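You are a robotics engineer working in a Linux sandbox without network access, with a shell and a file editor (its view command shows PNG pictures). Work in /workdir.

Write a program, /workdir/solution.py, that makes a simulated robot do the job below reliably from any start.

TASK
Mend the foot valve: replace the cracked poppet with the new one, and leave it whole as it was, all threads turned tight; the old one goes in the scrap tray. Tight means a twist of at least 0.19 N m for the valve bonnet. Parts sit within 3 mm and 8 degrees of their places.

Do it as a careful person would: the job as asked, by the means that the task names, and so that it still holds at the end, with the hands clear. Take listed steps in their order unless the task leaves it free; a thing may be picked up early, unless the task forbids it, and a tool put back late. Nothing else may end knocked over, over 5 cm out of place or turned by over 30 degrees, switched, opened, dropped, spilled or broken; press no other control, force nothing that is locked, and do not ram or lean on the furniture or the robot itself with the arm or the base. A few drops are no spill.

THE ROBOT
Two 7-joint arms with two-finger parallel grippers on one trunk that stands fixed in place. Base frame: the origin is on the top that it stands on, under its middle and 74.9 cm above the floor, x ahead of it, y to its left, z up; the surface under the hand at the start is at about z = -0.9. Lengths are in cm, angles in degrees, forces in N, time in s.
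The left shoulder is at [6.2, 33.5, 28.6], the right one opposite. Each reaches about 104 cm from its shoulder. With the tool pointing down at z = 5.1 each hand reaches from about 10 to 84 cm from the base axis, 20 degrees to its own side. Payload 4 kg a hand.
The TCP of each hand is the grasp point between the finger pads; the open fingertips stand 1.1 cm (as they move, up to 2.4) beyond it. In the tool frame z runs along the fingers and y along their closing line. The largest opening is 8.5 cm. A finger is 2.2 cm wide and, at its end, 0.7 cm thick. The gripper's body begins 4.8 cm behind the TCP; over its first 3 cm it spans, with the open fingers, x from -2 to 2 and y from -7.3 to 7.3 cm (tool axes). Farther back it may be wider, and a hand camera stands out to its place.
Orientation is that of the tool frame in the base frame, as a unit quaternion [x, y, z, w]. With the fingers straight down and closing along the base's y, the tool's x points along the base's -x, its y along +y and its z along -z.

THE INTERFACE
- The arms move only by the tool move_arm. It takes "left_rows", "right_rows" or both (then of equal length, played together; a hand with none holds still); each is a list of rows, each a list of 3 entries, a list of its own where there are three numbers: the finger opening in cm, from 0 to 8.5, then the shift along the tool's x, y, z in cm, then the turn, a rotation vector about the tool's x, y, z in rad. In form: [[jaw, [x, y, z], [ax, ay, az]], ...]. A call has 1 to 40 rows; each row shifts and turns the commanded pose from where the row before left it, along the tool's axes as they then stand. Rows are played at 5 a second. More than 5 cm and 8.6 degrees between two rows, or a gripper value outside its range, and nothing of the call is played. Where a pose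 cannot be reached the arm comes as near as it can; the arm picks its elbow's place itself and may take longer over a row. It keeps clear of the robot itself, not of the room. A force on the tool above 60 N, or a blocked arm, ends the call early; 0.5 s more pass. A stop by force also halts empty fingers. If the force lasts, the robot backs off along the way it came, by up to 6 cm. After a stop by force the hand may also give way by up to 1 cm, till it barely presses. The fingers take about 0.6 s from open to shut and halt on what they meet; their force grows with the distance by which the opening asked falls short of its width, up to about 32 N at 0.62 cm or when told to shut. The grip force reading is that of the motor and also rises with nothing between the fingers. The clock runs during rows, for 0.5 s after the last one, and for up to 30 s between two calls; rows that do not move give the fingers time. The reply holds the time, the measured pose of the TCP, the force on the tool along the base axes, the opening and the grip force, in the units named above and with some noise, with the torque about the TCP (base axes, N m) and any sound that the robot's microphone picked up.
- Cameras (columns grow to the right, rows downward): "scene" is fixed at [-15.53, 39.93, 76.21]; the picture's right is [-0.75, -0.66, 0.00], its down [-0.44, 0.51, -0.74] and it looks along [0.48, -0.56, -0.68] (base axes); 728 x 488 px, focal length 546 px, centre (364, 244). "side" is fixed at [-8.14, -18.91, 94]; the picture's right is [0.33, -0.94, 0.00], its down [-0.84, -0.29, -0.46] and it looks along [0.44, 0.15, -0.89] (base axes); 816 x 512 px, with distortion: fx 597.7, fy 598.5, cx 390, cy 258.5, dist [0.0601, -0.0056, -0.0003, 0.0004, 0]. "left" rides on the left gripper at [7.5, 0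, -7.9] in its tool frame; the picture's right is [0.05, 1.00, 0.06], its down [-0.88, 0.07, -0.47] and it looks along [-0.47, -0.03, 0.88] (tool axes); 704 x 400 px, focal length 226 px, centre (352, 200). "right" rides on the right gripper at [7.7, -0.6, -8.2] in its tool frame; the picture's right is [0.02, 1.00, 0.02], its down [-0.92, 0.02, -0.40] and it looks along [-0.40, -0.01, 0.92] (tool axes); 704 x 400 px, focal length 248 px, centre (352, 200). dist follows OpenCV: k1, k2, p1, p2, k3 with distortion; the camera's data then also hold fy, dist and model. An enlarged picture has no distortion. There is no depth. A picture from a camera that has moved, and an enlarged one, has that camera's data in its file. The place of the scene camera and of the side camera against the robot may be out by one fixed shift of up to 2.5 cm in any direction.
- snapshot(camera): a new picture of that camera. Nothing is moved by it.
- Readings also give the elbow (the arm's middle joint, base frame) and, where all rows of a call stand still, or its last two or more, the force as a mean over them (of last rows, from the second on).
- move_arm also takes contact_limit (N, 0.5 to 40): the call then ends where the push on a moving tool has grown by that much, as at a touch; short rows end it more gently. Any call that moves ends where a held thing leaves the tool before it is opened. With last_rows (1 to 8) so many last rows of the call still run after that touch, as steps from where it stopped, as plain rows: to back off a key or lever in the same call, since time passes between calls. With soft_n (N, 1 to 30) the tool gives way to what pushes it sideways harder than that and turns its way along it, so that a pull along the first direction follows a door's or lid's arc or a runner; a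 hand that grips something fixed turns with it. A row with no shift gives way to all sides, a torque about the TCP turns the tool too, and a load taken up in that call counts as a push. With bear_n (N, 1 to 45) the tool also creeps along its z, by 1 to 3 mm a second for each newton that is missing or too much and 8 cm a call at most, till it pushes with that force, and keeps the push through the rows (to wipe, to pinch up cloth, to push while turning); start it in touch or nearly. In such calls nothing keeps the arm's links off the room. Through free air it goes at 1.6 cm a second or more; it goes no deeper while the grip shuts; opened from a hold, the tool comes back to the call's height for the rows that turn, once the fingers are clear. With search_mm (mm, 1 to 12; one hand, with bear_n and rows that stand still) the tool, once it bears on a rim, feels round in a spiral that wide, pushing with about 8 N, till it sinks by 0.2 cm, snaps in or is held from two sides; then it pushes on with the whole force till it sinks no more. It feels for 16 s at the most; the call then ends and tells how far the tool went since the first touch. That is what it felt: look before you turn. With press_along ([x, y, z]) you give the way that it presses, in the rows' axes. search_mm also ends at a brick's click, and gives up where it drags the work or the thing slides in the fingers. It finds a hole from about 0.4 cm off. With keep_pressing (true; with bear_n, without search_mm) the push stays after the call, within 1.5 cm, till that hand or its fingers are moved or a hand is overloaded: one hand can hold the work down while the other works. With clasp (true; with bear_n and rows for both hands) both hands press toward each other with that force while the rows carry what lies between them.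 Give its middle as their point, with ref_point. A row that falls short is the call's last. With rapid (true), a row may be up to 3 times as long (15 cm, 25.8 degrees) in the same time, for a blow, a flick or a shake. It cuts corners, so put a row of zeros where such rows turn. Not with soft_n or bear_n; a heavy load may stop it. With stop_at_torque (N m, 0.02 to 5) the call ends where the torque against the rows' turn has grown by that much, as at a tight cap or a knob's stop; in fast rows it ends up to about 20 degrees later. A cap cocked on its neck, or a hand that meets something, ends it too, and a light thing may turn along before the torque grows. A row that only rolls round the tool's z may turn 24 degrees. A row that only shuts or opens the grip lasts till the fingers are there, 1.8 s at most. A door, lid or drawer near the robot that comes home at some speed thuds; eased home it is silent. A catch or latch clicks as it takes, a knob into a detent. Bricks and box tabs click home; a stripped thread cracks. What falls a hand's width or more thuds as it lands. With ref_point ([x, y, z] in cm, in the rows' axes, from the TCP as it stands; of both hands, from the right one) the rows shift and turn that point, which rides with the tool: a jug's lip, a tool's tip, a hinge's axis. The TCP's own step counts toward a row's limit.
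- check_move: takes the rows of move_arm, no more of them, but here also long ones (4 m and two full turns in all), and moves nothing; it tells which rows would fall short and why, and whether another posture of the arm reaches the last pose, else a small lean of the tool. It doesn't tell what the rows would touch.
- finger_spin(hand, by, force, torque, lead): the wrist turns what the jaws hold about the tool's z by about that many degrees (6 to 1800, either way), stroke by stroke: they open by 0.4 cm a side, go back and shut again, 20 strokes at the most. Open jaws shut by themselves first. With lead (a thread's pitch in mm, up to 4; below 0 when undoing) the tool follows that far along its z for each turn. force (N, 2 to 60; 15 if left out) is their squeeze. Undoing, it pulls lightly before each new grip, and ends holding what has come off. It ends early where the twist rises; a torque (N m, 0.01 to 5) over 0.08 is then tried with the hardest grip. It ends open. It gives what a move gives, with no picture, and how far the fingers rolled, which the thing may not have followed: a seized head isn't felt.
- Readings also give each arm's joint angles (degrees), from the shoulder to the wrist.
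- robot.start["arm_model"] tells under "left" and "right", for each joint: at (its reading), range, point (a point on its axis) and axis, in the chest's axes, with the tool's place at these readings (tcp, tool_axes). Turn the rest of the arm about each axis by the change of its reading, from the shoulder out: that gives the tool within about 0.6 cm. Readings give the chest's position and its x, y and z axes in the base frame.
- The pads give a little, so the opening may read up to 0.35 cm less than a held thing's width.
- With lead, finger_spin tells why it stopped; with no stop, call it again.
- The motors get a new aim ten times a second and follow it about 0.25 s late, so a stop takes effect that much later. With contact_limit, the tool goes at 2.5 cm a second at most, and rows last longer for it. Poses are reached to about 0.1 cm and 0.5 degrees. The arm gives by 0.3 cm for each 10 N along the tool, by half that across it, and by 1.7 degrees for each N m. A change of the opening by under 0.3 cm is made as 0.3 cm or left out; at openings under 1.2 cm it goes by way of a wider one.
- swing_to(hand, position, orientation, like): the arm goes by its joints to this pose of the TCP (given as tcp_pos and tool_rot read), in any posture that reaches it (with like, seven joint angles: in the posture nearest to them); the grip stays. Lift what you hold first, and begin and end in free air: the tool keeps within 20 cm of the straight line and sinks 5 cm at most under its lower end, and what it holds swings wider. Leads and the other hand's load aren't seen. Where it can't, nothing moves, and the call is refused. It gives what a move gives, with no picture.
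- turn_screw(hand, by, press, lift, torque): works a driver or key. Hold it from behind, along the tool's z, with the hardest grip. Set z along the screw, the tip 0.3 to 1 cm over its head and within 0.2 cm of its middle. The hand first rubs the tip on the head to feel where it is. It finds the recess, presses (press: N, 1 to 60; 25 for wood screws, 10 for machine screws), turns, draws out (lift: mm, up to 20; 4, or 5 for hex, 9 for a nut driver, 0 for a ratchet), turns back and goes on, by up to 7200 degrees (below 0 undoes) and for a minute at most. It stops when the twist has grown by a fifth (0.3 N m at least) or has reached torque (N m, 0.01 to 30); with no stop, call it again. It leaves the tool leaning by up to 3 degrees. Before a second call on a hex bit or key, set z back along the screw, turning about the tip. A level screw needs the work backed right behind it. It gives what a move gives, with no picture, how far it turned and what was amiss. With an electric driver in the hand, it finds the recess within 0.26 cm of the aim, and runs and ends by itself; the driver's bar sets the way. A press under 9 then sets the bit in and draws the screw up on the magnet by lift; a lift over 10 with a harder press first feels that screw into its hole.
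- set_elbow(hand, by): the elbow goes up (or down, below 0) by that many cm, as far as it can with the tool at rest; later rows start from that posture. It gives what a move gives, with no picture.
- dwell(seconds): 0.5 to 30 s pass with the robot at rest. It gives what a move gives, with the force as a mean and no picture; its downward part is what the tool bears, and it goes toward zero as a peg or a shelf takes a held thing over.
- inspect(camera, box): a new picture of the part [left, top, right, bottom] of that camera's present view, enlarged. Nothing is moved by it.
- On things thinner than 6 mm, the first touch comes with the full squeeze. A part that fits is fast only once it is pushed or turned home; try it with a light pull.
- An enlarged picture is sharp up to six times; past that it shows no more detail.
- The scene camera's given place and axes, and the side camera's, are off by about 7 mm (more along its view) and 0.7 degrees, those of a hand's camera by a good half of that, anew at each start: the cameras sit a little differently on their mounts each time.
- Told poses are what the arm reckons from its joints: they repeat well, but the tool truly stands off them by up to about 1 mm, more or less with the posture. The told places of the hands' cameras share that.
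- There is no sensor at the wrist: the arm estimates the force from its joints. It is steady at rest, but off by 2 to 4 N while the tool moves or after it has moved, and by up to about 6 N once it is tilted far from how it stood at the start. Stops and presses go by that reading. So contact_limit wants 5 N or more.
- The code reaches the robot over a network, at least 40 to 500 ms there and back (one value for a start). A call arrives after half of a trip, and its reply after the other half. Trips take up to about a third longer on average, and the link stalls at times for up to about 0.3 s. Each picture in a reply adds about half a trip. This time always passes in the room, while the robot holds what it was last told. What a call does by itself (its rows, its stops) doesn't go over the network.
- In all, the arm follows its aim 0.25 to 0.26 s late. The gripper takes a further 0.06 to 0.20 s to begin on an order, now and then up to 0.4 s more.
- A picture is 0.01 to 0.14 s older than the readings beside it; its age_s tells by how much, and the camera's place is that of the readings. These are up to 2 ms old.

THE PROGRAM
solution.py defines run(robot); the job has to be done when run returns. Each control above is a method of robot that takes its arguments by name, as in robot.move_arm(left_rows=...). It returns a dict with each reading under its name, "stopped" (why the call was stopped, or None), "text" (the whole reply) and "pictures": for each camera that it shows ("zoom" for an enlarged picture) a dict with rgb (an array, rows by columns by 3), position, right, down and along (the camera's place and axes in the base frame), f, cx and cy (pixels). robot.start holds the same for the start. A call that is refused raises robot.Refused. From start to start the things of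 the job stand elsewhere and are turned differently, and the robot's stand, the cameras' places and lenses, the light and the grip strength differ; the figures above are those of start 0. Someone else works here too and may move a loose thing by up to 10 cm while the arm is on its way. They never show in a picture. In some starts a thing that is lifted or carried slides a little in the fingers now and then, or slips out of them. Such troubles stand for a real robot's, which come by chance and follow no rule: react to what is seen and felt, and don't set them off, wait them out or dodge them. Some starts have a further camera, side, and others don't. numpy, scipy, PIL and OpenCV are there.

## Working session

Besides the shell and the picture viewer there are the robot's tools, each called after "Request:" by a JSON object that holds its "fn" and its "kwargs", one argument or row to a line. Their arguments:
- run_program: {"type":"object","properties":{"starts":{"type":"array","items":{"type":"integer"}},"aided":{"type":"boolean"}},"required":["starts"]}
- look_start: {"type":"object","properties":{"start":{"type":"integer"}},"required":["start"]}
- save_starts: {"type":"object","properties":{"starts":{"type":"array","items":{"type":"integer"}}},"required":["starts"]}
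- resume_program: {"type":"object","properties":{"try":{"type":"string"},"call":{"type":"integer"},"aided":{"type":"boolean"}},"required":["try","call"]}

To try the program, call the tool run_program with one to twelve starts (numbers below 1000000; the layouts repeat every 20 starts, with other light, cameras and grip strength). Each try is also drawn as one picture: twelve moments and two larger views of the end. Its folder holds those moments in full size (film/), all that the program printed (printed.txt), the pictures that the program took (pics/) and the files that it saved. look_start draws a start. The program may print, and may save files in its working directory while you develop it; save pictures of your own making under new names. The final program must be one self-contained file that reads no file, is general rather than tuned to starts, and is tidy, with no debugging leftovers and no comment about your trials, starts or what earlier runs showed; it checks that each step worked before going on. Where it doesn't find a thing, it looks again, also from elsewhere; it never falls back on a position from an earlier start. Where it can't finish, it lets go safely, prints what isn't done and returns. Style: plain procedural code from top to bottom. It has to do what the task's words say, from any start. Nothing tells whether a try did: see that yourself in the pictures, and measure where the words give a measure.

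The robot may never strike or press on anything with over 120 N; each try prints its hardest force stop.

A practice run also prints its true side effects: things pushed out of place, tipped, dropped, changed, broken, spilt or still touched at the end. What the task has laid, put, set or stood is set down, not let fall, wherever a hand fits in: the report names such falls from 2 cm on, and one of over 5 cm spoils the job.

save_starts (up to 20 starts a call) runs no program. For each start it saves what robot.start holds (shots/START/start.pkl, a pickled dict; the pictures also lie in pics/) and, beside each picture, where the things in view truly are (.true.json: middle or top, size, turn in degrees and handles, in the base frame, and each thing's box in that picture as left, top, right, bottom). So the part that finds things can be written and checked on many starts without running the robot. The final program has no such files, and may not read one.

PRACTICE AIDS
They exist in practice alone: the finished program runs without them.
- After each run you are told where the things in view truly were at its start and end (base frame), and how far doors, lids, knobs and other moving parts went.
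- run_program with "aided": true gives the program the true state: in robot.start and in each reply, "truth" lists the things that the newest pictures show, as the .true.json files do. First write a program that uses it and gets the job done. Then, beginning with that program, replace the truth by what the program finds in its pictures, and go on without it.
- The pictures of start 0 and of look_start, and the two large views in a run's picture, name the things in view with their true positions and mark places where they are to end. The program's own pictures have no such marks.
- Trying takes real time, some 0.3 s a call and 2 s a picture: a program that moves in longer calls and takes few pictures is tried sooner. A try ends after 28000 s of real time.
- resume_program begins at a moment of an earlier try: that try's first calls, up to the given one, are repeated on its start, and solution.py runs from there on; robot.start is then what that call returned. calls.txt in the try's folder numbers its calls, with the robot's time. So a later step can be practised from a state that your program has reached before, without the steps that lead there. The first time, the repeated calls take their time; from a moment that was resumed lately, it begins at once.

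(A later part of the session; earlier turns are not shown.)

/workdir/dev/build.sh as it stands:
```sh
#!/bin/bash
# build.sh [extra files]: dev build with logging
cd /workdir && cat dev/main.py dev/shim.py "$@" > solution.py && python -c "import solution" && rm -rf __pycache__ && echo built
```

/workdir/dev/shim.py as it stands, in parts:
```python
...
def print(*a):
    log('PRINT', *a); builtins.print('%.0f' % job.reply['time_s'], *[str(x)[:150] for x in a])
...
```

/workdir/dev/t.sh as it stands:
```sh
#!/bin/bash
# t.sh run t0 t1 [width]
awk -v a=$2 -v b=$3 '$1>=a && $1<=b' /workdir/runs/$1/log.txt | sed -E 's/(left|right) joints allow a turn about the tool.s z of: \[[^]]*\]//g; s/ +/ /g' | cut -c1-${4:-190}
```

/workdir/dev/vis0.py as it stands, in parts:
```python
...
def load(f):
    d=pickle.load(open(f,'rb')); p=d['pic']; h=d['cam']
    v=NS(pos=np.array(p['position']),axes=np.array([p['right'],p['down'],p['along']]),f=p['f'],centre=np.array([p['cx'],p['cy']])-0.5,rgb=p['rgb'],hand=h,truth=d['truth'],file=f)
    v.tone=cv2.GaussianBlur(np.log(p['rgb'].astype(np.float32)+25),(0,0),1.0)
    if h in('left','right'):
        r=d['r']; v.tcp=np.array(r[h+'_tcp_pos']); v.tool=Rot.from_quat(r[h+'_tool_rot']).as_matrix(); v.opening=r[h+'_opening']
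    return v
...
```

View /tmp/m.png

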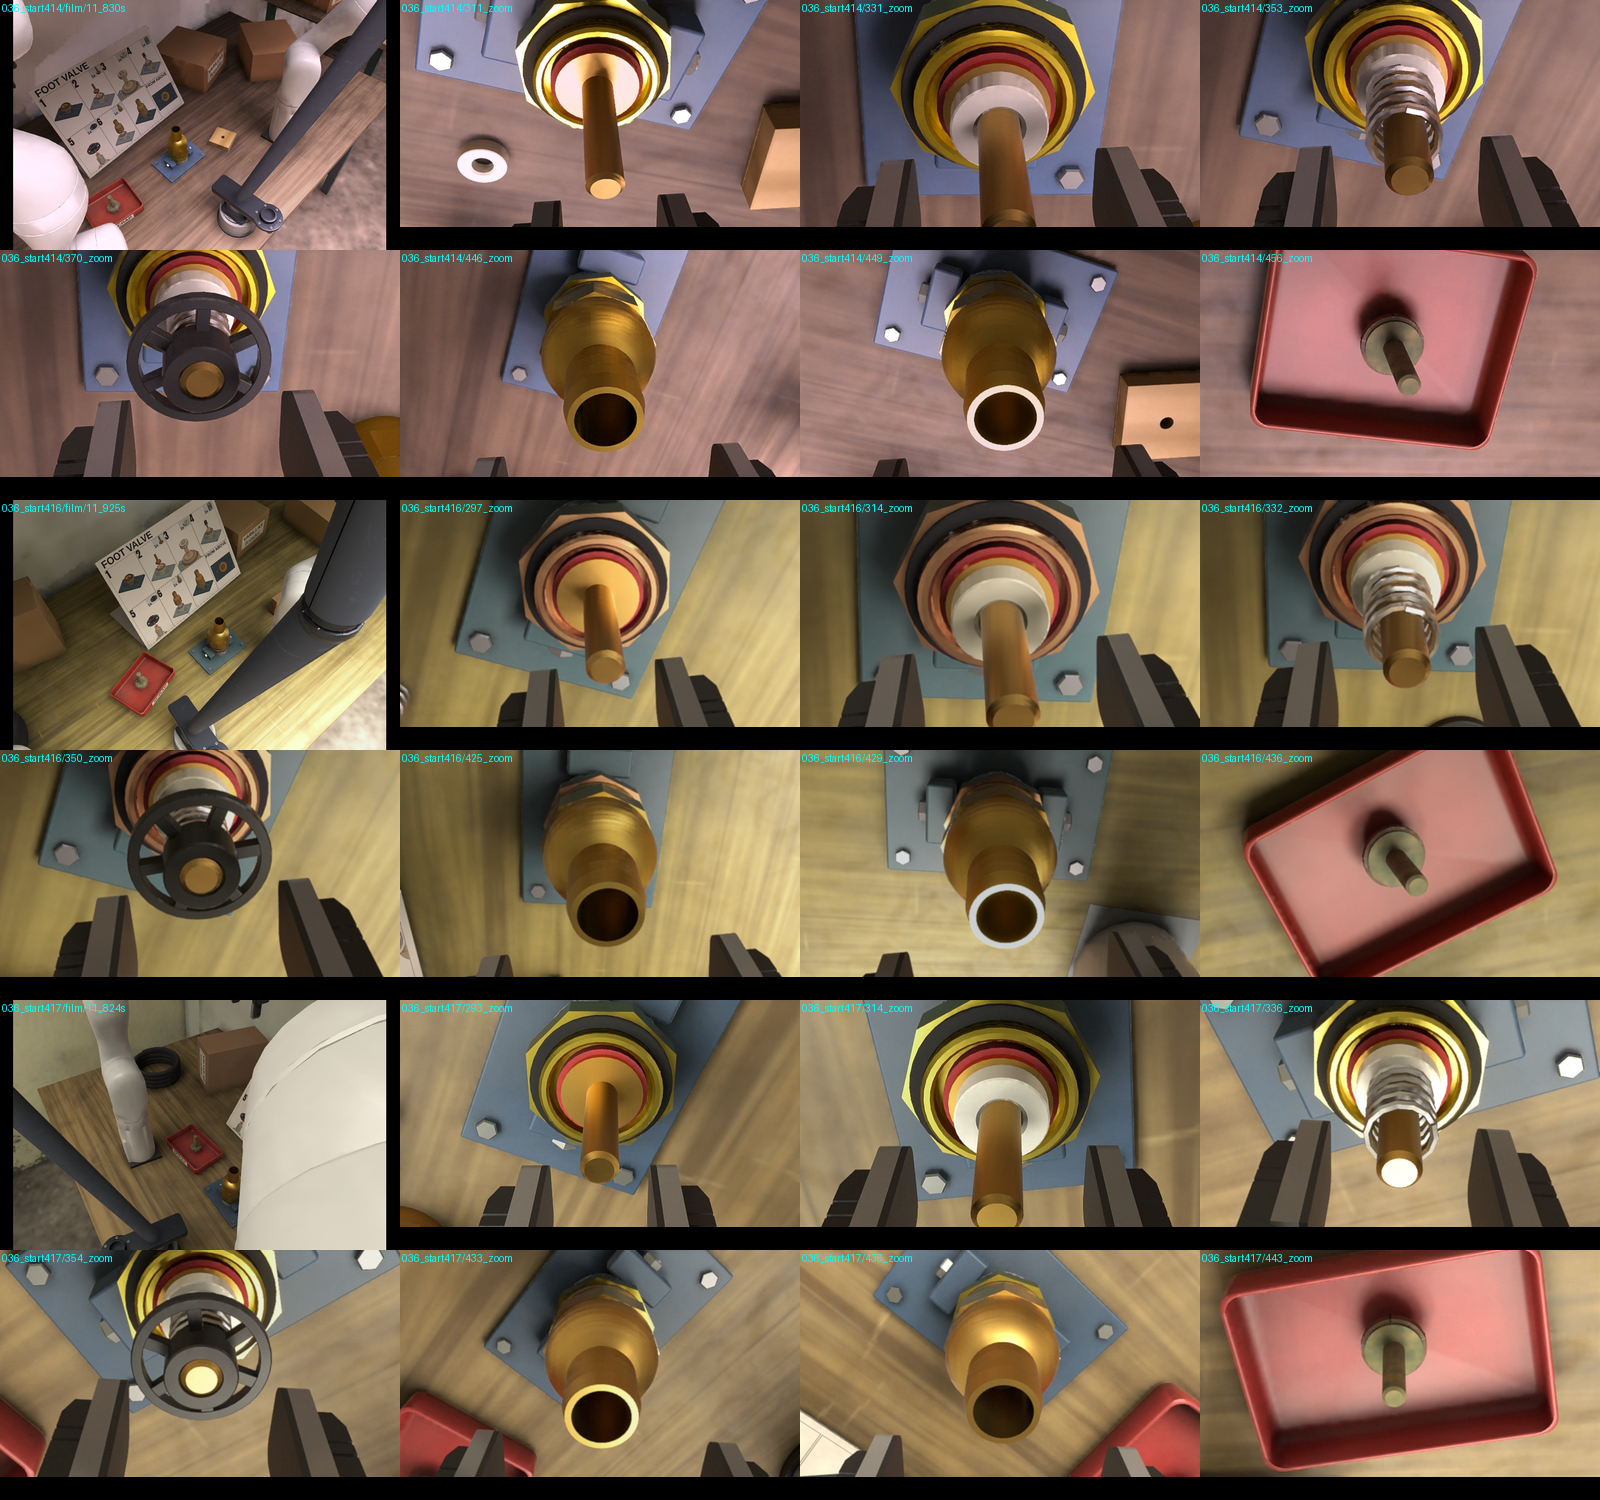

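View /tmp/m2.png

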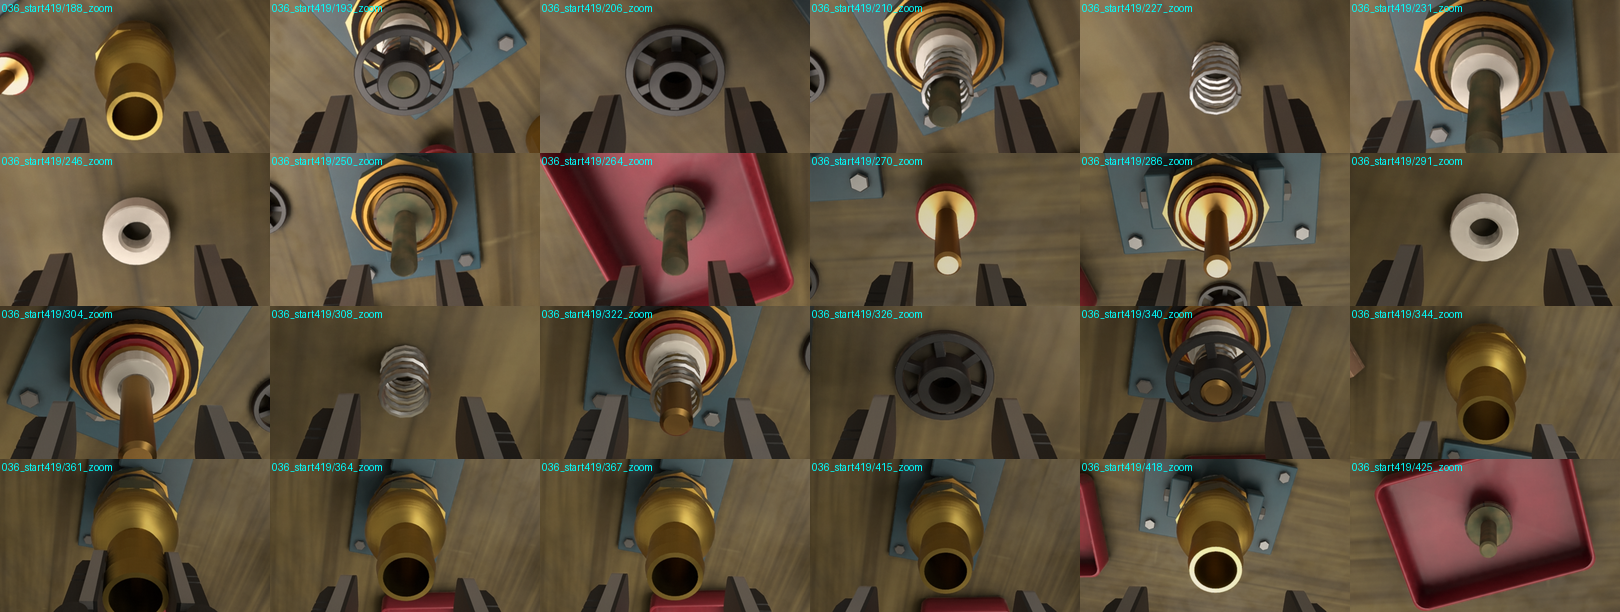

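```bash
cd /workdir && python - <<'E'
import json,numpy as np,glob
for n in (192,193,206,326,340):
    for f in glob.glob(f'runs/036_start419/pics/{n}_zoom.json'):
        j=json.load(open(f)); r=j['right']; print(n, np.round(j['position'],1), round(np.degrees(np.arctan2(r[1],r[0]))))
E
```

```text
193 [31.4  3.  22.2] -32
206 [20.8  2.1 13.1] -32
326 [ 19.1 -12.1  12.8] -163
340 [ 29.8 -11.   22.1] -163
```

Request:
{"fn": "run_program", "kwargs": {
  "starts": [5424,5425,5426,5427,5428,5429,5430,5431,5433,5434,5435,5436]
}}

```text
start 5424: the program ran to its end; ended at 789 s after 401 calls; force stops 0; side effects: none; picture: runs/037_start5424/film.png
truly, at the start (base frame, cm): new poppet middle [33.1, -16.7, 2.5], turned 139.0 degrees; stem guide middle [23.9, -9.4, 8.5], turned -93.0 degrees; valve bonnet middle [23.9, -9.4, 8.5], turned -93.0 degrees; scrap tray top [23.8, 13.5, -0.5], turned -134.0 degrees; poppet block middle [19.2, -30.3, 2.4], turned -121.0 degrees; leaflet middle [56.1, -14.4, 11.4], turned -102.0 degrees; float arm carton middle [50.7, -54.8, 9.3], turned -100.0 degrees; scrap tray middle [23.8, 13.5, 0.5], turned -134.0 degrees
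truly, at the end (base frame, cm): new poppet middle [23.9, -9.5, 5.9], turned 138.0 degrees; stem guide middle [23.9, -9.4, 8.5], turned -101.0 degrees; valve bonnet middle [23.9, -9.4, 8.5], turned -77.0 degrees; cracked poppet middle [24.0, 13.0, 2.9], turned -93.0 degrees; scrap tray top [23.8, 13.5, -0.5], turned -134.0 degrees; float arm carton middle [50.7, -54.8, 9.3], turned -100.0 degrees; coupling carton middle [28.5, -70.6, 9.3], turned -128.0 degrees; check valve carton middle [57.4, 33.2, 7.5], turned -63.0 degrees; poppet block middle [19.2, -30.3, 2.4], turned -121.0 degrees; suction hose coil middle [36.6, 51.3, 2.8], turned -86.0 degrees
The valve is mended.

start 5425: the program ran to its end; ended at 495 s after 301 calls; force stops 0; side effects: none; picture: runs/037_start5425/film.png
truly, at the start (base frame, cm): new poppet middle [39.5, -25.1, 3.0], turned 159.0 degrees; stem guide middle [27.2, -8.4, 9.3], turned -96.0 degrees; valve bonnet middle [27.2, -8.4, 9.3], turned -96.0 degrees; scrap tray top [20.4, 14.9, -0.2], turned -77.0 degrees; poppet block middle [37.3, -18.6, 0.5], turned -63.0 degrees; float arm carton middle [52.0, -49.4, 8.2], turned 41.0 degrees; leaflet middle [59.7, -6.4, 12.2], turned -109.0 degrees; scrap tray middle [20.4, 14.9, 0.9], turned -77.0 degrees
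truly, at the end (base frame, cm): new poppet middle [27.1, -22.4, 3.0], turned 144.0 degrees; spring spacer middle [33.0, 22.6, -0.1], turned -96.0 degrees; valve spring middle [34.5, 15.0, 0.7], turned -96.0 degrees; stem guide middle [34.5, 6.0, 0.1], turned -96.0 degrees; valve bonnet middle [15.0, -4.5, 4.5], turned -143.0 degrees; cracked poppet middle [21.0, 15.0, 3.4], turned -96.0 degrees; scrap tray top [20.4, 14.9, -0.2], turned -77.0 degrees; coupling carton middle [27.9, -68.1, 10.4], turned -128.0 degrees; float arm carton middle [52.0, -49.4, 8.2], turned 41.0 degrees; check valve carton middle [61.5, 30.6, 5.9], turned -111.0 degrees; suction hose coil middle [43.0, 51.0, 2.9], turned -145.0 degrees
Trying again: the left hand finds no way
Trying again: the left hand finds no way
Trying again: the left hand finds no way
Trying again: the left hand finds no way
Trying again: the left hand finds no way
Trying again: the left hand finds no way
Trying again: the left hand finds no way
Trying again: the left hand finds no way
Trying again: the left hand finds no way
Trying again: the left hand finds no way
Trying again: the left hand finds no way
Trying again: the left hand finds no way
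Trying again: the left hand finds no way
Stopping: too many tries have failed. Not done: fit the new poppet, fit the spacer, fit the spring, fit the stem guide, fit the bonnet, tighten the bonnet, check the scrap tray

start 5426: the program ran to its end; ended at 868 s after 438 calls; force stops 0; side effects: none; picture: runs/037_start5426/film.png
truly, at the start (base frame, cm): new poppet middle [4.6, 10.6, 2.8], turned 45.0 degrees; stem guide middle [14.3, 4.2, 8.8], turned -87.0 degrees; valve bonnet middle [14.3, 4.2, 8.8], turned -87.0 degrees; scrap tray top [28.0, 24.5, -0.2], turned -92.0 degrees; leaflet middle [48.0, 4.5, 11.7], turned -78.0 degrees; check valve carton middle [46.0, 45.4, 5.3], turned -116.0 degrees; poppet block middle [21.4, -12.9, 0.4], turned -123.0 degrees; scrap tray middle [28.0, 24.5, 0.9], turned -92.0 degrees; float arm carton middle [45.1, -32.7, 5.3], turned -104.0 degrees
truly, at the end (base frame, cm): new poppet middle [14.3, 4.2, 6.1], turned 44.0 degrees; stem guide middle [14.3, 4.2, 8.8], turned -88.0 degrees; valve bonnet middle [14.3, 4.2, 8.8], turned -122.0 degrees; cracked poppet middle [30.0, 23.0, 3.2], turned -88.0 degrees; scrap tray top [28.0, 24.5, -0.2], turned -92.0 degrees; check valve carton middle [46.0, 45.4, 5.3], turned -116.0 degrees; coupling carton middle [25.7, -57.5, 5.3], turned -138.0 degrees; scrap tray middle [28.0, 24.5, 0.9], turned -92.0 degrees; leaflet middle [48.0, 4.5, 11.7], turned -78.0 degrees
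Trying again: the spacer isn't where it was
Trying again: the spacer has slipped out of the fingers
The valve is mended.

start 5427: the program ran to its end; ended at 832 s after 404 calls; force stops 0; side effects: none; picture: runs/037_start5427/film.png
truly, at the start (base frame, cm): new poppet middle [12.8, -20.5, 2.8], turned 47.0 degrees; stem guide middle [20.9, 2.6, 9.0], turned -84.0 degrees; valve bonnet middle [20.9, 2.6, 9.0], turned -84.0 degrees; cracked poppet middle [20.9, 2.6, 6.3], turned -84.0 degrees; scrap tray top [29.4, 24.1, -0.3], turned -90.0 degrees; leaflet middle [53.9, 11.3, 12.5], turned -90.0 degrees; scrap tray middle [29.4, 24.1, 0.9], turned -90.0 degrees; check valve carton middle [50.8, 45.7, 5.7], turned -94.0 degrees; poppet block middle [25.6, -15.9, 0.4], turned -99.0 degrees
truly, at the end (base frame, cm): new poppet middle [21.0, 2.6, 6.3], turned 47.0 degrees; stem guide middle [21.0, 2.6, 9.0], turned -83.0 degrees; valve bonnet middle [20.9, 2.6, 9.0], turned -114.0 degrees; cracked poppet middle [31.0, 23.0, 3.2], turned -85.0 degrees; scrap tray top [29.4, 24.1, -0.3], turned -90.0 degrees; coupling carton middle [35.9, -56.8, 5.7], turned -48.0 degrees; check valve carton middle [50.8, 45.7, 5.7], turned -94.0 degrees; leaflet middle [53.9, 11.3, 12.5], turned -90.0 degrees; scrap tray middle [29.4, 24.1, 0.9], turned -90.0 degrees
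The valve is mended.

start 5428: the program ran to its end; ended at 852 s after 396 calls; force stops 0; side effects: none; picture: runs/037_start5428/film.png
truly, at the start (base frame, cm): new poppet middle [33.4, -9.6, 2.5], turned 78.0 degrees; stem guide middle [24.4, -10.7, 8.4], turned -90.0 degrees; valve bonnet middle [24.4, -10.7, 8.4], turned -90.0 degrees; cracked poppet middle [24.4, -10.7, 5.8], turned -90.0 degrees; scrap tray top [21.4, 12.3, -0.5], turned -52.0 degrees; check valve carton middle [53.2, 22.7, 5.6], turned -80.0 degrees; leaflet middle [50.3, -14.5, 12.3], turned -85.0 degrees; float arm carton middle [56.1, -53.5, 5.6], turned -115.0 degrees; poppet block middle [33.0, -19.6, 2.4], turned -95.0 degrees; coupling carton middle [38.4, -70.1, 5.6], turned -118.0 degrees; scrap tray middle [21.4, 12.3, 0.6], turned -52.0 degrees
truly, at the end (base frame, cm): new poppet middle [24.3, -10.7, 5.8], turned 80.0 degrees; stem guide middle [24.3, -10.7, 8.4], turned -90.0 degrees; valve bonnet middle [24.4, -10.7, 8.4], turned -60.0 degrees; cracked poppet middle [22.0, 13.0, 2.9], turned -90.0 degrees; scrap tray top [21.4, 12.3, -0.5], turned -52.0 degrees; check valve carton middle [53.2, 22.7, 5.6], turned -80.0 degrees; coupling carton middle [38.4, -70.1, 5.6], turned -118.0 degrees; float arm carton middle [56.1, -53.5, 5.6], turned -115.0 degrees
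The valve is mended.

start 5429: the program ran to its end; ended at 886 s after 400 calls; force stops 0; side effects: none; picture: runs/037_start5429/film.png
truly, at the start (base frame, cm): new poppet middle [23.9, -22.9, 2.9], turned -103.0 degrees; stem guide middle [15.2, -26.3, 9.1], turned -94.0 degrees; valve bonnet middle [15.2, -26.3, 9.1], turned -94.0 degrees; cracked poppet middle [15.2, -26.3, 6.4], turned -94.0 degrees; scrap tray top [20.2, -5.0, -0.2], turned -93.0 degrees; leaflet middle [46.3, -28.0, 13.0], turned -87.0 degrees; float arm carton middle [46.4, -67.8, 5.5], turned -104.0 degrees; poppet block middle [26.2, -37.9, 2.8], turned -80.0 degrees; check valve carton middle [49.4, 14.8, 5.5], turned -152.0 degrees; scrap tray middle [20.2, -5.0, 0.9], turned -93.0 degrees
truly, at the end (base frame, cm): new poppet middle [15.2, -26.3, 6.4], turned -103.0 degrees; stem guide middle [15.1, -26.3, 9.1], turned -94.0 degrees; valve bonnet middle [15.2, -26.3, 9.1], turned -111.0 degrees; cracked poppet middle [20.0, -5.0, 3.3], turned -94.0 degrees; scrap tray top [20.2, -5.0, -0.2], turned -93.0 degrees; leaflet middle [46.3, -28.0, 13.0], turned -87.0 degrees; suction hose coil middle [31.7, 34.3, 2.8], turned 31.0 degrees; poppet block middle [26.2, -37.9, 2.8], turned -80.0 degrees
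Trying again: the left hand can't lift the bonnet
The valve is mended.

start 5430: the program ran to its end; ended at 948 s after 461 calls; force stops 0; side effects: none; picture: runs/037_start5430/film.png
truly, at the start (base frame, cm): 
truly, at the end (base frame, cm): new poppet middle [21.4, 3.5, 6.6], turned 152.0 degrees; stem guide middle [21.4, 3.4, 9.4], turned -88.0 degrees; valve bonnet middle [21.5, 3.5, 9.4], turned -94.0 degrees; cracked poppet middle [26.2, 27.1, 3.5], turned -87.0 degrees; scrap tray top [26.7, 26.8, 0.0], turned -81.0 degrees; coupling carton middle [33.4, -56.6, 5.6], turned -128.0 degrees; float arm carton middle [49.0, -36.1, 5.6], turned -88.0 degrees; check valve carton middle [53.0, 47.9, 5.6], turned -89.0 degrees; scrap tray middle [26.7, 26.8, 1.1], turned -81.0 degrees
Trying again: the spacer isn't where it was
Trying again: the right hand can't get round the spacer
The valve is mended.

start 5431: the program ran to its end; ended at 789 s after 389 calls; force stops 0; side effects: none; picture: runs/037_start5431/film.png
truly, at the start (base frame, cm): new poppet middle [33.4, -25.3, 2.7], turned -119.0 degrees; stem guide middle [25.3, -9.5, 9.0], turned -97.0 degrees; valve bonnet middle [25.3, -9.5, 9.0], turned -97.0 degrees; cracked poppet middle [25.3, -9.5, 6.3], turned -97.0 degrees; scrap tray top [28.9, 12.6, -0.5], turned -74.0 degrees; leaflet middle [52.3, -9.8, 13.3], turned -90.0 degrees; poppet block middle [23.6, -25.4, 0.2], turned -116.0 degrees; check valve carton middle [61.9, 27.3, 9.5], turned -109.0 degrees; scrap tray middle [28.9, 12.6, 0.5], turned -74.0 degrees
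truly, at the end (base frame, cm): 
The valve is mended.

start 5433: the program ran to its end; ended at 954 s after 404 calls; force stops 0; side effects: none; picture: runs/037_start5433/film.png
truly, at the start (base frame, cm): new poppet middle [10.4, 2.4, 3.4], turned 66.0 degrees; stem guide middle [19.5, 8.7, 9.6], turned -85.0 degrees; valve bonnet middle [19.5, 8.7, 9.6], turned -85.0 degrees; scrap tray top [22.2, 30.2, 0.3], turned -98.0 degrees; leaflet middle [49.2, 9.2, 13.4], turned -90.0 degrees; check valve carton middle [48.8, 48.1, 6.4], turned -111.0 degrees; poppet block middle [20.3, -7.6, 3.3], turned 89.0 degrees; suction hose coil middle [19.2, 72.7, 3.3], turned -39.0 degrees; scrap tray middle [22.2, 30.2, 1.4], turned -98.0 degrees; float arm carton middle [52.9, -31.7, 11.0], turned -122.0 degrees
truly, at the end (base frame, cm): new poppet middle [19.5, 8.8, 6.9], turned 68.0 degrees; stem guide middle [19.5, 8.7, 9.6], turned -80.0 degrees; valve bonnet middle [19.5, 8.7, 9.6], turned -64.0 degrees; cracked poppet middle [22.1, 30.0, 3.8], turned -86.0 degrees; scrap tray top [22.2, 30.2, 0.3], turned -98.0 degrees; coupling carton middle [33.2, -54.5, 6.4], turned -66.0 degrees; float arm carton middle [52.9, -31.7, 11.0], turned -122.0 degrees; leaflet middle [49.2, 9.2, 13.4], turned -90.0 degrees; check valve carton middle [48.8, 48.1, 6.4], turned -111.0 degrees; scrap tray middle [22.2, 30.2, 1.4], turned -98.0 degrees
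Trying again: the spring has slipped out of the fingers
The valve is mended.

start 5434: the program ran to its end; ended at 939 s after 419 calls; force stops 0; side effects: none; picture: runs/037_start5434/film.png
truly, at the start (base frame, cm): new poppet middle [12.4, -26.7, 2.7], turned -165.0 degrees; valve bonnet middle [25.4, -3.8, 8.9], turned -94.0 degrees; scrap tray top [27.6, 20.4, -0.3], turned -100.0 degrees; leaflet middle [50.6, -2.2, 12.5], turned -89.0 degrees; poppet block middle [19.8, -18.5, 0.3], turned -75.0 degrees; scrap tray middle [27.6, 20.4, 0.8], turned -100.0 degrees; float arm carton middle [52.0, -38.6, 5.6], turned -76.0 degrees
truly, at the end (base frame, cm): 
The valve is mended.

start 5435: the program ran to its end; ended at 716 s after 360 calls; force stops 0; side effects: none; picture: runs/037_start5435/film.png
truly, at the start (base frame, cm): new poppet middle [17.9, -6.3, 3.5], turned -144.0 degrees; stem guide middle [18.2, -13.2, 8.9], turned -84.0 degrees; valve bonnet middle [18.2, -13.2, 9.0], turned -84.0 degrees; cracked poppet middle [18.2, -13.2, 6.2], turned -84.0 degrees; scrap tray top [20.3, 10.9, -0.4], turned -90.0 degrees; float arm carton middle [47.8, -52.7, 9.7], turned -30.0 degrees; leaflet middle [49.5, -10.0, 13.4], turned -91.0 degrees; check valve carton middle [42.9, 27.5, 9.7], turned -83.0 degrees; poppet block middle [22.9, -29.0, 0.3], turned -41.0 degrees
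truly, at the end (base frame, cm): new poppet middle [18.2, -13.2, 6.2], turned -145.0 degrees; stem guide middle [18.2, -13.2, 8.9], turned -158.0 degrees; valve bonnet middle [18.2, -13.2, 9.0], turned -168.0 degrees; cracked poppet middle [21.0, 10.0, 3.1], turned -84.0 degrees; scrap tray top [20.3, 10.9, -0.4], turned -90.0 degrees; check valve carton middle [42.9, 27.5, 9.7], turned -83.0 degrees; float arm carton middle [47.8, -52.7, 9.7], turned -30.0 degrees; coupling carton middle [30.1, -77.0, 8.1], turned 150.0 degrees; suction hose coil middle [28.0, 49.0, 3.1], turned 71.0 degrees; poppet block middle [22.9, -29.0, 0.3], turned -41.0 degrees
The valve is mended.

start 5436: the program ran to its end; ended at 857 s after 399 calls; force stops 0; side effects: none; picture: runs/037_start5436/film.png
truly, at the start (base frame, cm): 
truly, at the end (base frame, cm): 
The valve is mended.
```

View /workdir/runs/037_start5425/film.png

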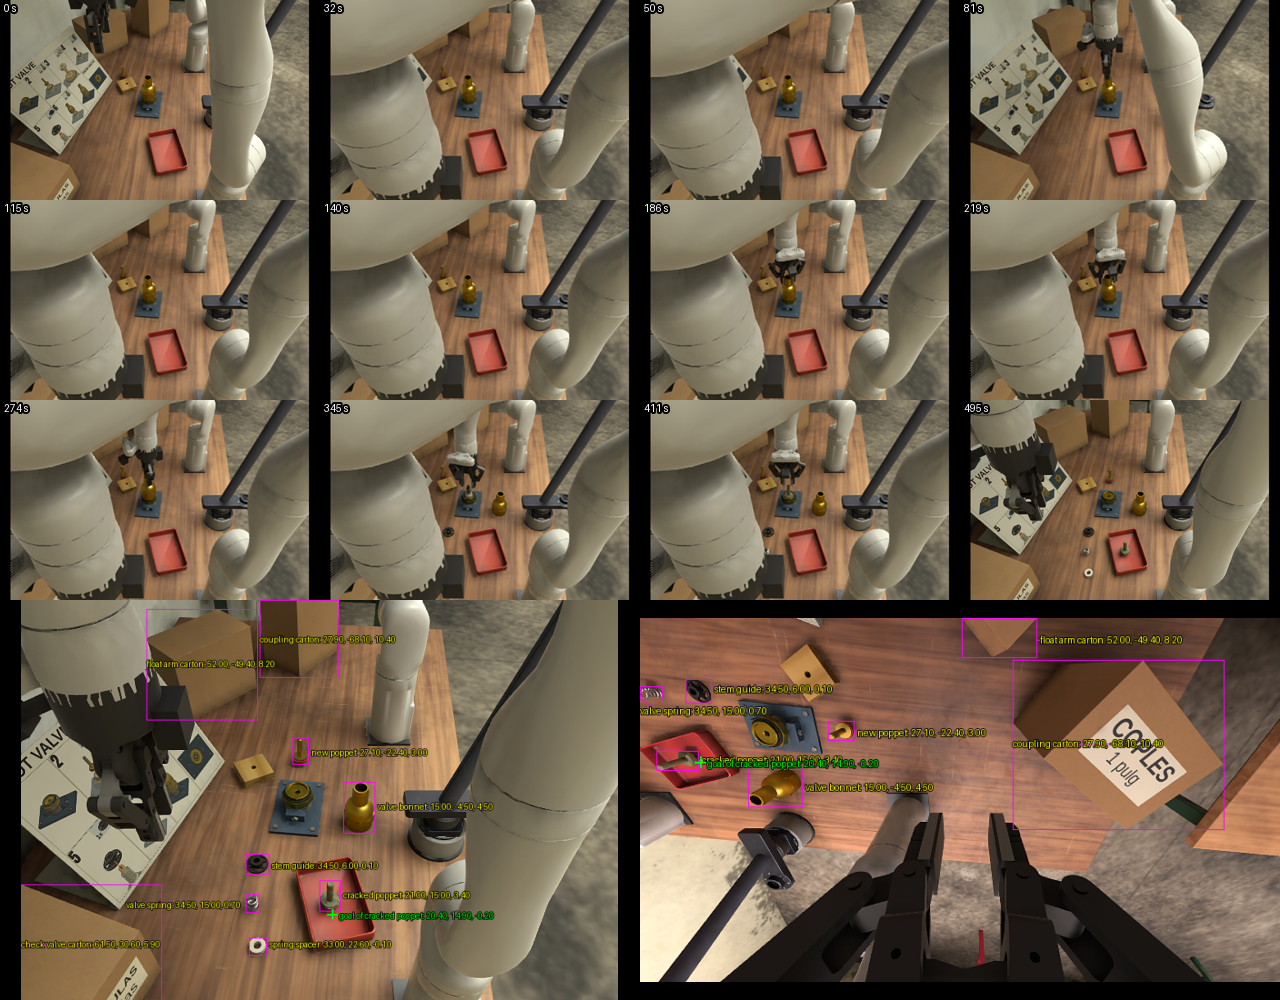

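```bash
cd /workdir; tail -75 runs/037_start5425/calls.txt | awk '{printf "%s:%s:%s ", $1,$2,$4}'; dev/build.sh
```

```text
227:404.7:move_arm 228:404.8:inspect 229:406.4:check_move 230:409.7:move_arm 231:410.8:move_arm 232:410.9:inspect 233:411.7:move_arm 234:414.7:move_arm 235:415.8:move_arm 236:417.8:move_arm 237:419.4:move_arm 238:419.7:check_move 239:422.7:move_arm 240:427.2:move_arm 241:428.0:move_arm 242:428.8:move_arm 243:429.5:move_arm 244:435.5:move_arm 245:436.9:move_arm 246:437.9:move_arm 247:439.2:move_arm 248:439.3:inspect 249:440.1:check_move 250:445.4:move_arm 251:445.5:check_move 252:452.4:move_arm 253:454.8:move_arm 254:454.9:inspect 255:455.7:move_arm 256:456.4:move_arm 257:457.2:move_arm 258:460.0:move_arm 259:460.9:move_arm 260:462.9:move_arm 261:465.1:move_arm 262:465.4:check_move 263:465.5:check_move 264:465.5:check_move 265:465.6:check_move 266:465.7:check_move 267:465.8:check_move 268:465.9:check_move 269:466.0:check_move 270:466.0:check_move 271:466.1:check_move 272:466.2:check_move 273:466.3:check_move 274:466.3:check_move 275:466.4:check_move 276:466.5:check_move 277:466.6:check_move 278:466.6:check_move 279:466.7:check_move 280:466.8:check_move 281:466.9:check_move 282:466.9:check_move 283:467.1:check_move 284:467.1:check_move 285:467.2:check_move 286:467.2:check_move 287:467.4:check_move 288:467.4:check_move 289:467.6:check_move 290:467.6:check_move 291:471.4:move_arm 292:476.1:move_arm 293:482.0:move_arm 294:483.5:move_arm 295:484.6:move_arm 296:486.0:move_arm 297:486.1:inspect 298:488.5:move_arm 299:488.8:check_move 300:494.3:move_arm 301:495.1:swing_to built
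```

Request:
{"fn": "run_program", "kwargs": {
  "starts": [5425,5429,5430],
  "aided": true
}}

```text
start 5425: the program ran to its end; ended at 476 s after 292 calls; force stops 0; side effects: none; picture: runs/038_start5425/film.png
truly, at the start (base frame, cm): new poppet middle [39.5, -25.1, 3.0], turned 159.0 degrees; stem guide middle [27.2, -8.4, 9.3], turned -96.0 degrees; valve bonnet middle [27.2, -8.4, 9.3], turned -96.0 degrees; scrap tray top [20.4, 14.9, -0.2], turned -77.0 degrees; poppet block middle [37.3, -18.6, 0.5], turned -63.0 degrees; float arm carton middle [52.0, -49.4, 8.2], turned 41.0 degrees; leaflet middle [59.7, -6.4, 12.2], turned -109.0 degrees; scrap tray middle [20.4, 14.9, 0.9], turned -77.0 degrees
truly, at the end (base frame, cm): new poppet middle [25.7, -24.0, 3.0], turned 129.0 degrees; spring spacer middle [33.0, 22.5, -0.1], turned -96.0 degrees; valve spring middle [34.5, 15.0, 0.7], turned -96.0 degrees; stem guide middle [34.6, 6.1, 0.1], turned -96.0 degrees; valve bonnet middle [15.0, -4.4, 4.5], turned -158.0 degrees; cracked poppet middle [21.1, 15.1, 3.4], turned -97.0 degrees; scrap tray top [20.4, 14.9, -0.2], turned -77.0 degrees; coupling carton middle [27.9, -68.1, 10.4], turned -128.0 degrees; float arm carton middle [52.0, -49.4, 8.2], turned 41.0 degrees; check valve carton middle [61.5, 30.6, 5.9], turned -111.0 degrees; suction hose coil middle [43.0, 51.0, 2.9], turned -145.0 degrees
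445 Trying again: the left hand finds no way
445 Trying again: the left hand finds no way
445 Trying again: the left hand finds no way
445 Trying again: the left hand finds no way
445 Trying again: the left hand finds no way
445 Trying again: the left hand finds no way
445 Trying again: the left hand finds no way
445 Trying again: the left hand finds no way
445 Trying again: the left hand finds no way
445 Trying again: the left hand finds no way
445 Trying again: the left hand finds no way
445 Trying again: the left hand finds no way
445 Trying again: the left hand finds no way
445 Stopping: too many tries have failed. Not done: fit the new poppet, fit the spacer, fit the spring, fit the stem guide, fit the bonnet, tighten the bonnet, check the scrap tray

start 5429: the program ran to its end; ended at 957 s after 446 calls; force stops 0; side effects: none; picture: runs/038_start5429/film.png
truly, at the start (base frame, cm): new poppet middle [23.9, -22.9, 2.9], turned -103.0 degrees; stem guide middle [15.2, -26.3, 9.1], turned -94.0 degrees; valve bonnet middle [15.2, -26.3, 9.1], turned -94.0 degrees; cracked poppet middle [15.2, -26.3, 6.4], turned -94.0 degrees; scrap tray top [20.2, -5.0, -0.2], turned -93.0 degrees; leaflet middle [46.3, -28.0, 13.0], turned -87.0 degrees; float arm carton middle [46.4, -67.8, 5.5], turned -104.0 degrees; poppet block middle [26.2, -37.9, 2.8], turned -80.0 degrees; check valve carton middle [49.4, 14.8, 5.5], turned -152.0 degrees; scrap tray middle [20.2, -5.0, 0.9], turned -93.0 degrees
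truly, at the end (base frame, cm): new poppet middle [15.2, -26.3, 6.4], turned -103.0 degrees; stem guide middle [15.2, -26.3, 9.1], turned -94.0 degrees; valve bonnet middle [15.2, -26.3, 9.1], turned -22.0 degrees; cracked poppet middle [20.0, -5.0, 3.3], turned -95.0 degrees; scrap tray top [20.2, -5.0, -0.2], turned -93.0 degrees; leaflet middle [46.3, -28.0, 13.0], turned -87.0 degrees; suction hose coil middle [31.7, 34.3, 2.8], turned 31.0 degrees; poppet block middle [26.2, -37.9, 2.8], turned -80.0 degrees
210 Trying again: the left hand can't lift the bonnet
623 Trying again: the bonnet isn't where it was
954 The valve is mended.

start 5430: the program ran to its end; ended at 858 s after 429 calls; force stops 0; side effects: none; picture: runs/038_start5430/film.png
truly, at the start (base frame, cm): 
truly, at the end (base frame, cm): 
856 The valve is mended.
```

```bash
cd /workdir && dev/t.sh 038_start5425 419 480 330 | uniq -f1 | cut -c1-330 | awk 'NR<24 || NR>62'; echo; dev/t.sh 038_start5429 188 216 260
```

```text
 419.0 = lower -> True cpu 0.0 
 419.0 . move r 1 [21.06, 14.93, 6.47] h90/l-0 F [-1.1, -0.7, 0.5] Mz -0.05 o 2.56 j [65, 42, -11, 93, 10, 45, 8] ez 59
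 420.0 . move r 4 [20.99, 14.94, 10.36] h90/l-0 F [-0.4, -0.6, 1.8] Mz -0.01 o 2.56 j [65, 39, -12, 91, 9, 50, 9] ez 61
 421.3 look w054_put_down.pkl [21.06 14.97 3.39]
 421.3 refine cracked poppet 1 {foot=[21.03 15.02 -0.12] axis=[0. 0. 1.] score=0.71} moved [-0.03 0.06 0.02]
 421.3 = locate right cracked poppet {foot=[21.06 14.97 -0.13] axis=[0. 0. 1.]} 1.20 -> {foot=[21.03 15.02 -0.12] axis=[0. 0. 1.] score=0.71} cpu 0.1 TRUTH [21.1, 15.1, 3.4] tilt 0 ERR [-0.07 -0.08 0.01]
 421.3 > pick_up new poppet valve
 421.3 = best_hold new poppet valve -> hold(left h-165 l30 s30 tcp[ 38.43 -25.24 6.22] foot[ 2.4 0. -6.42]) cpu 0.3 strain 10.6
 421.3 . move r 23 [29.92, -47.94, 40.11] h0/l-0 F [-1.9, -0.5, -1.5] Mz -0.13 o 2.56 j [16, -7, 41, 94, 5, 91, 25] ez 70
 427.2 . move l 29 [38.39, -25.13, 14.25] h-165/l30 F [-2.1, 0.5, 1.8] Mz 0.02 o 2.53 j [62, 60, -32, 52, 58, 82, 69] ez 49
 434.2 . move l 9 9 [38.43, -25.26, 9.93] h-165/l30 F [-2.6, 2.5, 3.8] Mz -0.11 o 2.53 j [62, 63, -31, 54, 59, 78, 67] ez 47
 436.6 look w055_pick_up.pkl [ 39.52 -24.94 2.99]
 436.6 refine new poppet 1 {foot=[ 39.56 -25.07 -0.55] axis=[0. 0. 1.] score=0.71} moved [ 0.03 -0.02 -0.02]
 436.6 = locate left new poppet {foot=[ 39.52 -24.94 -0.53] axis=[0. 0. 1.]} 1.20 -> {foot=[ 39.56 -25.07 -0.55] axis=[0. 0. 1.] score=0.71} cpu 0.1 TRUTH [39.5, -25.1, 3.0] tilt 0 ERR [ 0.06 0.03 -0.02]
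 436.6 . move l 1 [38.44, -25.35, 9.94] h-165/l30 F [-2.6, 1.8, 2.5] Mz -0.07 o 2.53 j [62, 63, -31, 54, 59, 78, 67] ez 47
 437.5 . move l 11 7 [38.45, -25.41, 6.19] h-165/l30 F [-1.1, 3.2, 3.4] Mz -0.05 o 2.53 j [62, 66, -30, 55, 60, 75, 64] ez 46
 440.2 . move l 1 [38.46, -25.41, 6.2] h-165/l30 F [-1.0, 3.3, 3.7] Mz -0.06 o 1.16 j [62, 66, -30, 55, 60, 75, 64] ez 46
 441.2 . move l 7 14 [38.45, -25.28, 9.24] h-165/l30 F [-3.5, 0.5, -0.5] Mz -0.09 o 1.16 j [62, 63, -30, 55, 59, 77, 66] ez 47
 443.1 . move l 8 [38.51, -25.39, 19.93] h-165/l30 F [-1.7, 1.5, 1.0] Mz -0.06 o 1.16 j [63, 57, -33, 46, 57, 88, 75] ez 51
 445.3 > put_down valve
 445.3 CHECK left hand would fall short: row 2 (row 2: joint 4 at its end (1 is at the shoulder); short by 3.0 cm and 0.0 degrees; another posture of the arm reaches the last pose)
 445.3 CHECK left hand would fall short: row 2, 3, 4, 5, 6, 7, 8, 9, 10, 11 (row 2: joint 4 at its end (1 is at the shoulder); short by 3.0 cm and 0.0 degrees; another posture of the arm reaches the last pose)
 445.3 CHECK left hand would fall short: row 2, 3, 4, 5, 6, 7 (row 2: joint 4, 6 at its end (1 is at the shoulder); short by 1.0 cm and 17.0 degrees; another posture of the arm reaches the last pose)
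 445.3 > put_down bench
 445.3 CHECK left hand would fall short: row 2 (row 2: joint 4 at its end (1 is at the shoulder); short by 3.0 cm and 0.0 degrees; another posture of the arm reaches the last pose)
 445.3 . move l 16 [24.37, -23.69, 19.83] h165/l30 F [-1.7, 1.0, 3.8] Mz 0.02 o 1.16 j [64, 43, -38, 81, 60, 70, 74] ez 59
 451.8 . move l 21 9 [24.46, -23.71, 9.74] h165/l30 F [-2.0, 1.2, 4.2] Mz 0.12 o 1.16 j [66, 51, -34, 87, 68, 61, 63] ez 55
 456.6 > lower hold(left h-165 l30 s30 tcp[ 38.46 -25.36 6.21] foot[ 2.39 -0. -6.42]) {cost=2.57 tcp=[ 24.4 -23.7 6.22] turn=h165/l30 place={foot=[ 25.5 -24. -0.53] axis=[0. 0. 1.]}}
 456.6 . move l 31 6 [24.61, -23.74, 6.18] h165/l30 F [-1.6, 0.5, 4.6] Mz 0.12 o 1.16 j [67, 54, -32, 87, 71, 58, 60] ez 53 stopped in row 28 (left hand): TOUCH
 462.8 . move l 7 6 [24.56, -23.72, 6.17] h165/l30 F [-0.6, 0.1, 3.8] Mz 0.2 o 1.16 j [67, 54, -32, 88, 71, 58, 59] ez 53 stopped in row 5 (left hand): TOUCH
 464.4 = lower -> True cpu 0.0 
 464.4 . move l 1 [24.53, -23.74, 6.17] h165/l30 F [-1.8, 0.5, 3.3] Mz 0.15 o 2.56 j [67, 54, -32, 87, 71, 59, 60] ez 53
 465.5 . move l 4 [24.62, -23.68, 9.94] h165/l30 F [-3.6, -0.1, 2.3] Mz 0.09 o 2.56 j [66, 50, -34, 87, 68, 61, 64] ez 55
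 466.9 look w056_put_down.pkl [ 25.66 -24.02 2.99]
 466.9 refine new poppet 1 {foot=[ 25.69 -23.99 -0.51] axis=[0. 0. 1.] score=0.62} moved [0.03 0.03 0.02]
 466.9 = locate left new poppet {foot=[ 25.66 -24.02 -0.53] axis=[0. 0. 1.]} 1.20 -> {foot=[ 25.69 -23.99 -0.51] axis=[0. 0. 1.] score=0.62} cpu 0.1 TRUTH [25.7, -24.0, 3.0] tilt 0 ERR [-0.01 0.01 0.01]
 466.9 > back_off
 466.9 . move l 9 20 [24.61, -23.7, 14.41] h165/l30 F [-1.3, 2.5, 1.0] Mz -0.09 o 2.56 j [64, 45, -36, 89, 66, 60, 64] ez 58
 469.4 . move l 27 [37.91, 30.07, 41.98] h-0/l0 F [-1.1, -0.4, 0.9] Mz -0.11 o 2.56 j [5, 1, 0, 84, 0, 94, -4] ez 70
 475.6 . swin l 0 [38.0, 30.06, 42.0] h-0/l-0 F [-1.5, 0.5, 0.8] Mz -0.02 o 2.56 j [5, 1, 0, 84, 0, 94, -4] ez 70
 476.4 = hands_clear -> True cpu 0.5 

 188.8 . move l 1 [15.26, -26.3, 13.67] h-22/l-0 F [0.9, -0.3, -0.5] Mz -0.09 o 3.0 j [72, 49, -18, 64, 14, 67, -67] ez 56
 190.0 . move l 11 [15.33, -26.21, 13.71] h60/l-0 F [0.1, 4.2, 2.5] Mz -0.13 o 2.83 j [81, 47, 1, 65, 0, 67, -140] ez 56
 192.8 . move l 7 12 [15.32, -26.22, 13.71] h60/l-1 F [0.8, 1.9, -10.1] Mz -0.15 o 2.83 j [81, 47, 1, 64, 0, 67, -140] ez 56
 194.8 . move l 1 [15.32, -26.23, 13.71] h60/l-1 F [0.1, -1.2, -0.9] Mz -0.09 o 4.04 j [81, 47, 1, 64, 0, 67, -140] ez 56
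 196.6 . move l 12 [15.29, -26.7, 14.53] h-25/l-0 F [-0.2, -1.6, -0.1] Mz -0.04 o 4.04 j [72, 48, -17, 63, 14, 68, -65] ez 56 left hand out of reach, approached as far as the arm can: row 12 (row 12: the arm would meet the robot's body; short by 0.0 cm and 6.0
 199.5 . move l 1 [15.47, -26.41, 14.54] h-24/l-0 F [1.3, 3.8, 1.5] Mz 0.01 o 2.83 j [72, 48, -17, 64, 14, 69, -65] ez 56
 200.5 . move l 11 [15.37, -26.11, 14.56] h60/l-0 F [1.9, 14.4, 14.7] Mz -0.05 o 2.83 j [81, 47, 1, 64, -1, 69, -140] ez 57
 203.3 . move l 2 12 [15.37, -26.12, 14.56] h60/l-1 F [2.0, 16.9, 13.6] Mz -0.03 o 2.83 j [81, 47, 1, 63, -1, 69, -140] ez 57
 204.2 . move l 7 14 [15.36, -26.12, 14.56] h60/l-1 F [0.2, -1.3, -0.6] Mz 0.03 o 2.83 j [81, 47, 1, 63, -1, 69, -140] ez 56 stopped in row 5 (left hand): TOUCH
 205.9 . move l 16 14 [15.36, -26.13, 14.56] h60/l-1 F [0.1, -1.6, -0.2] Mz 0.02 o 2.83 j [81, 47, 2, 63, -1, 69, -140] ez 56 stopped in row 6 (left hand): TOUCH
 207.6 . move l 1 6 [15.38, -26.1, 14.56] h60/l-0 F [0.4, -1.3, -0.4] Mz 0.19 o 2.83 j [81, 47, 1, 64, -1, 68, -140] ez 57 stopped in row 1 (left hand): TOUCH
 208.8 . move l 2 6 [15.36, -26.12, 14.56] h60/l-1 F [0.4, -1.7, -0.3] Mz 0.14 o 2.83 j [81, 47, 2, 63, -1, 69, -140] ez 57 stopped in row 2 (left hand): TOUCH
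 210.2 PRINT Trying again: the left hand can't lift the bonnet
 210.2 > back_off
 210.2 . move l 1 [15.36, -26.12, 14.56] h60/l-1 F [0.3, -2.2, -0.3] Mz 0.12 o 4.24 j [81, 47, 2, 63, -1, 69, -140] ez 57
 211.2 > hunt bonnet
 211.2 > close_views bonnet {foot=[ 15.28 -26.33 4.15] axis=[0. 0. 1.]}
 211.2 . move l 9 [15.78, -26.26, 18.9] h15/l15 F [0.7, -1.2, 0.0] Mz -0.14 o 6.04 j [66, 46, -14, 62, -5, 72, -89] ez 57
 213.9 look w020_close_views.pkl [ 15.28 -26.33 9.09]
 213.9 . move l 31 [16.05, -25.8, 18.54] h-150/l-30 F [0.5, -1.9, 0.3] Mz -0.07 o 6.04 j [39, 54, -57, 74, 17, 59, 65] ez 53
```

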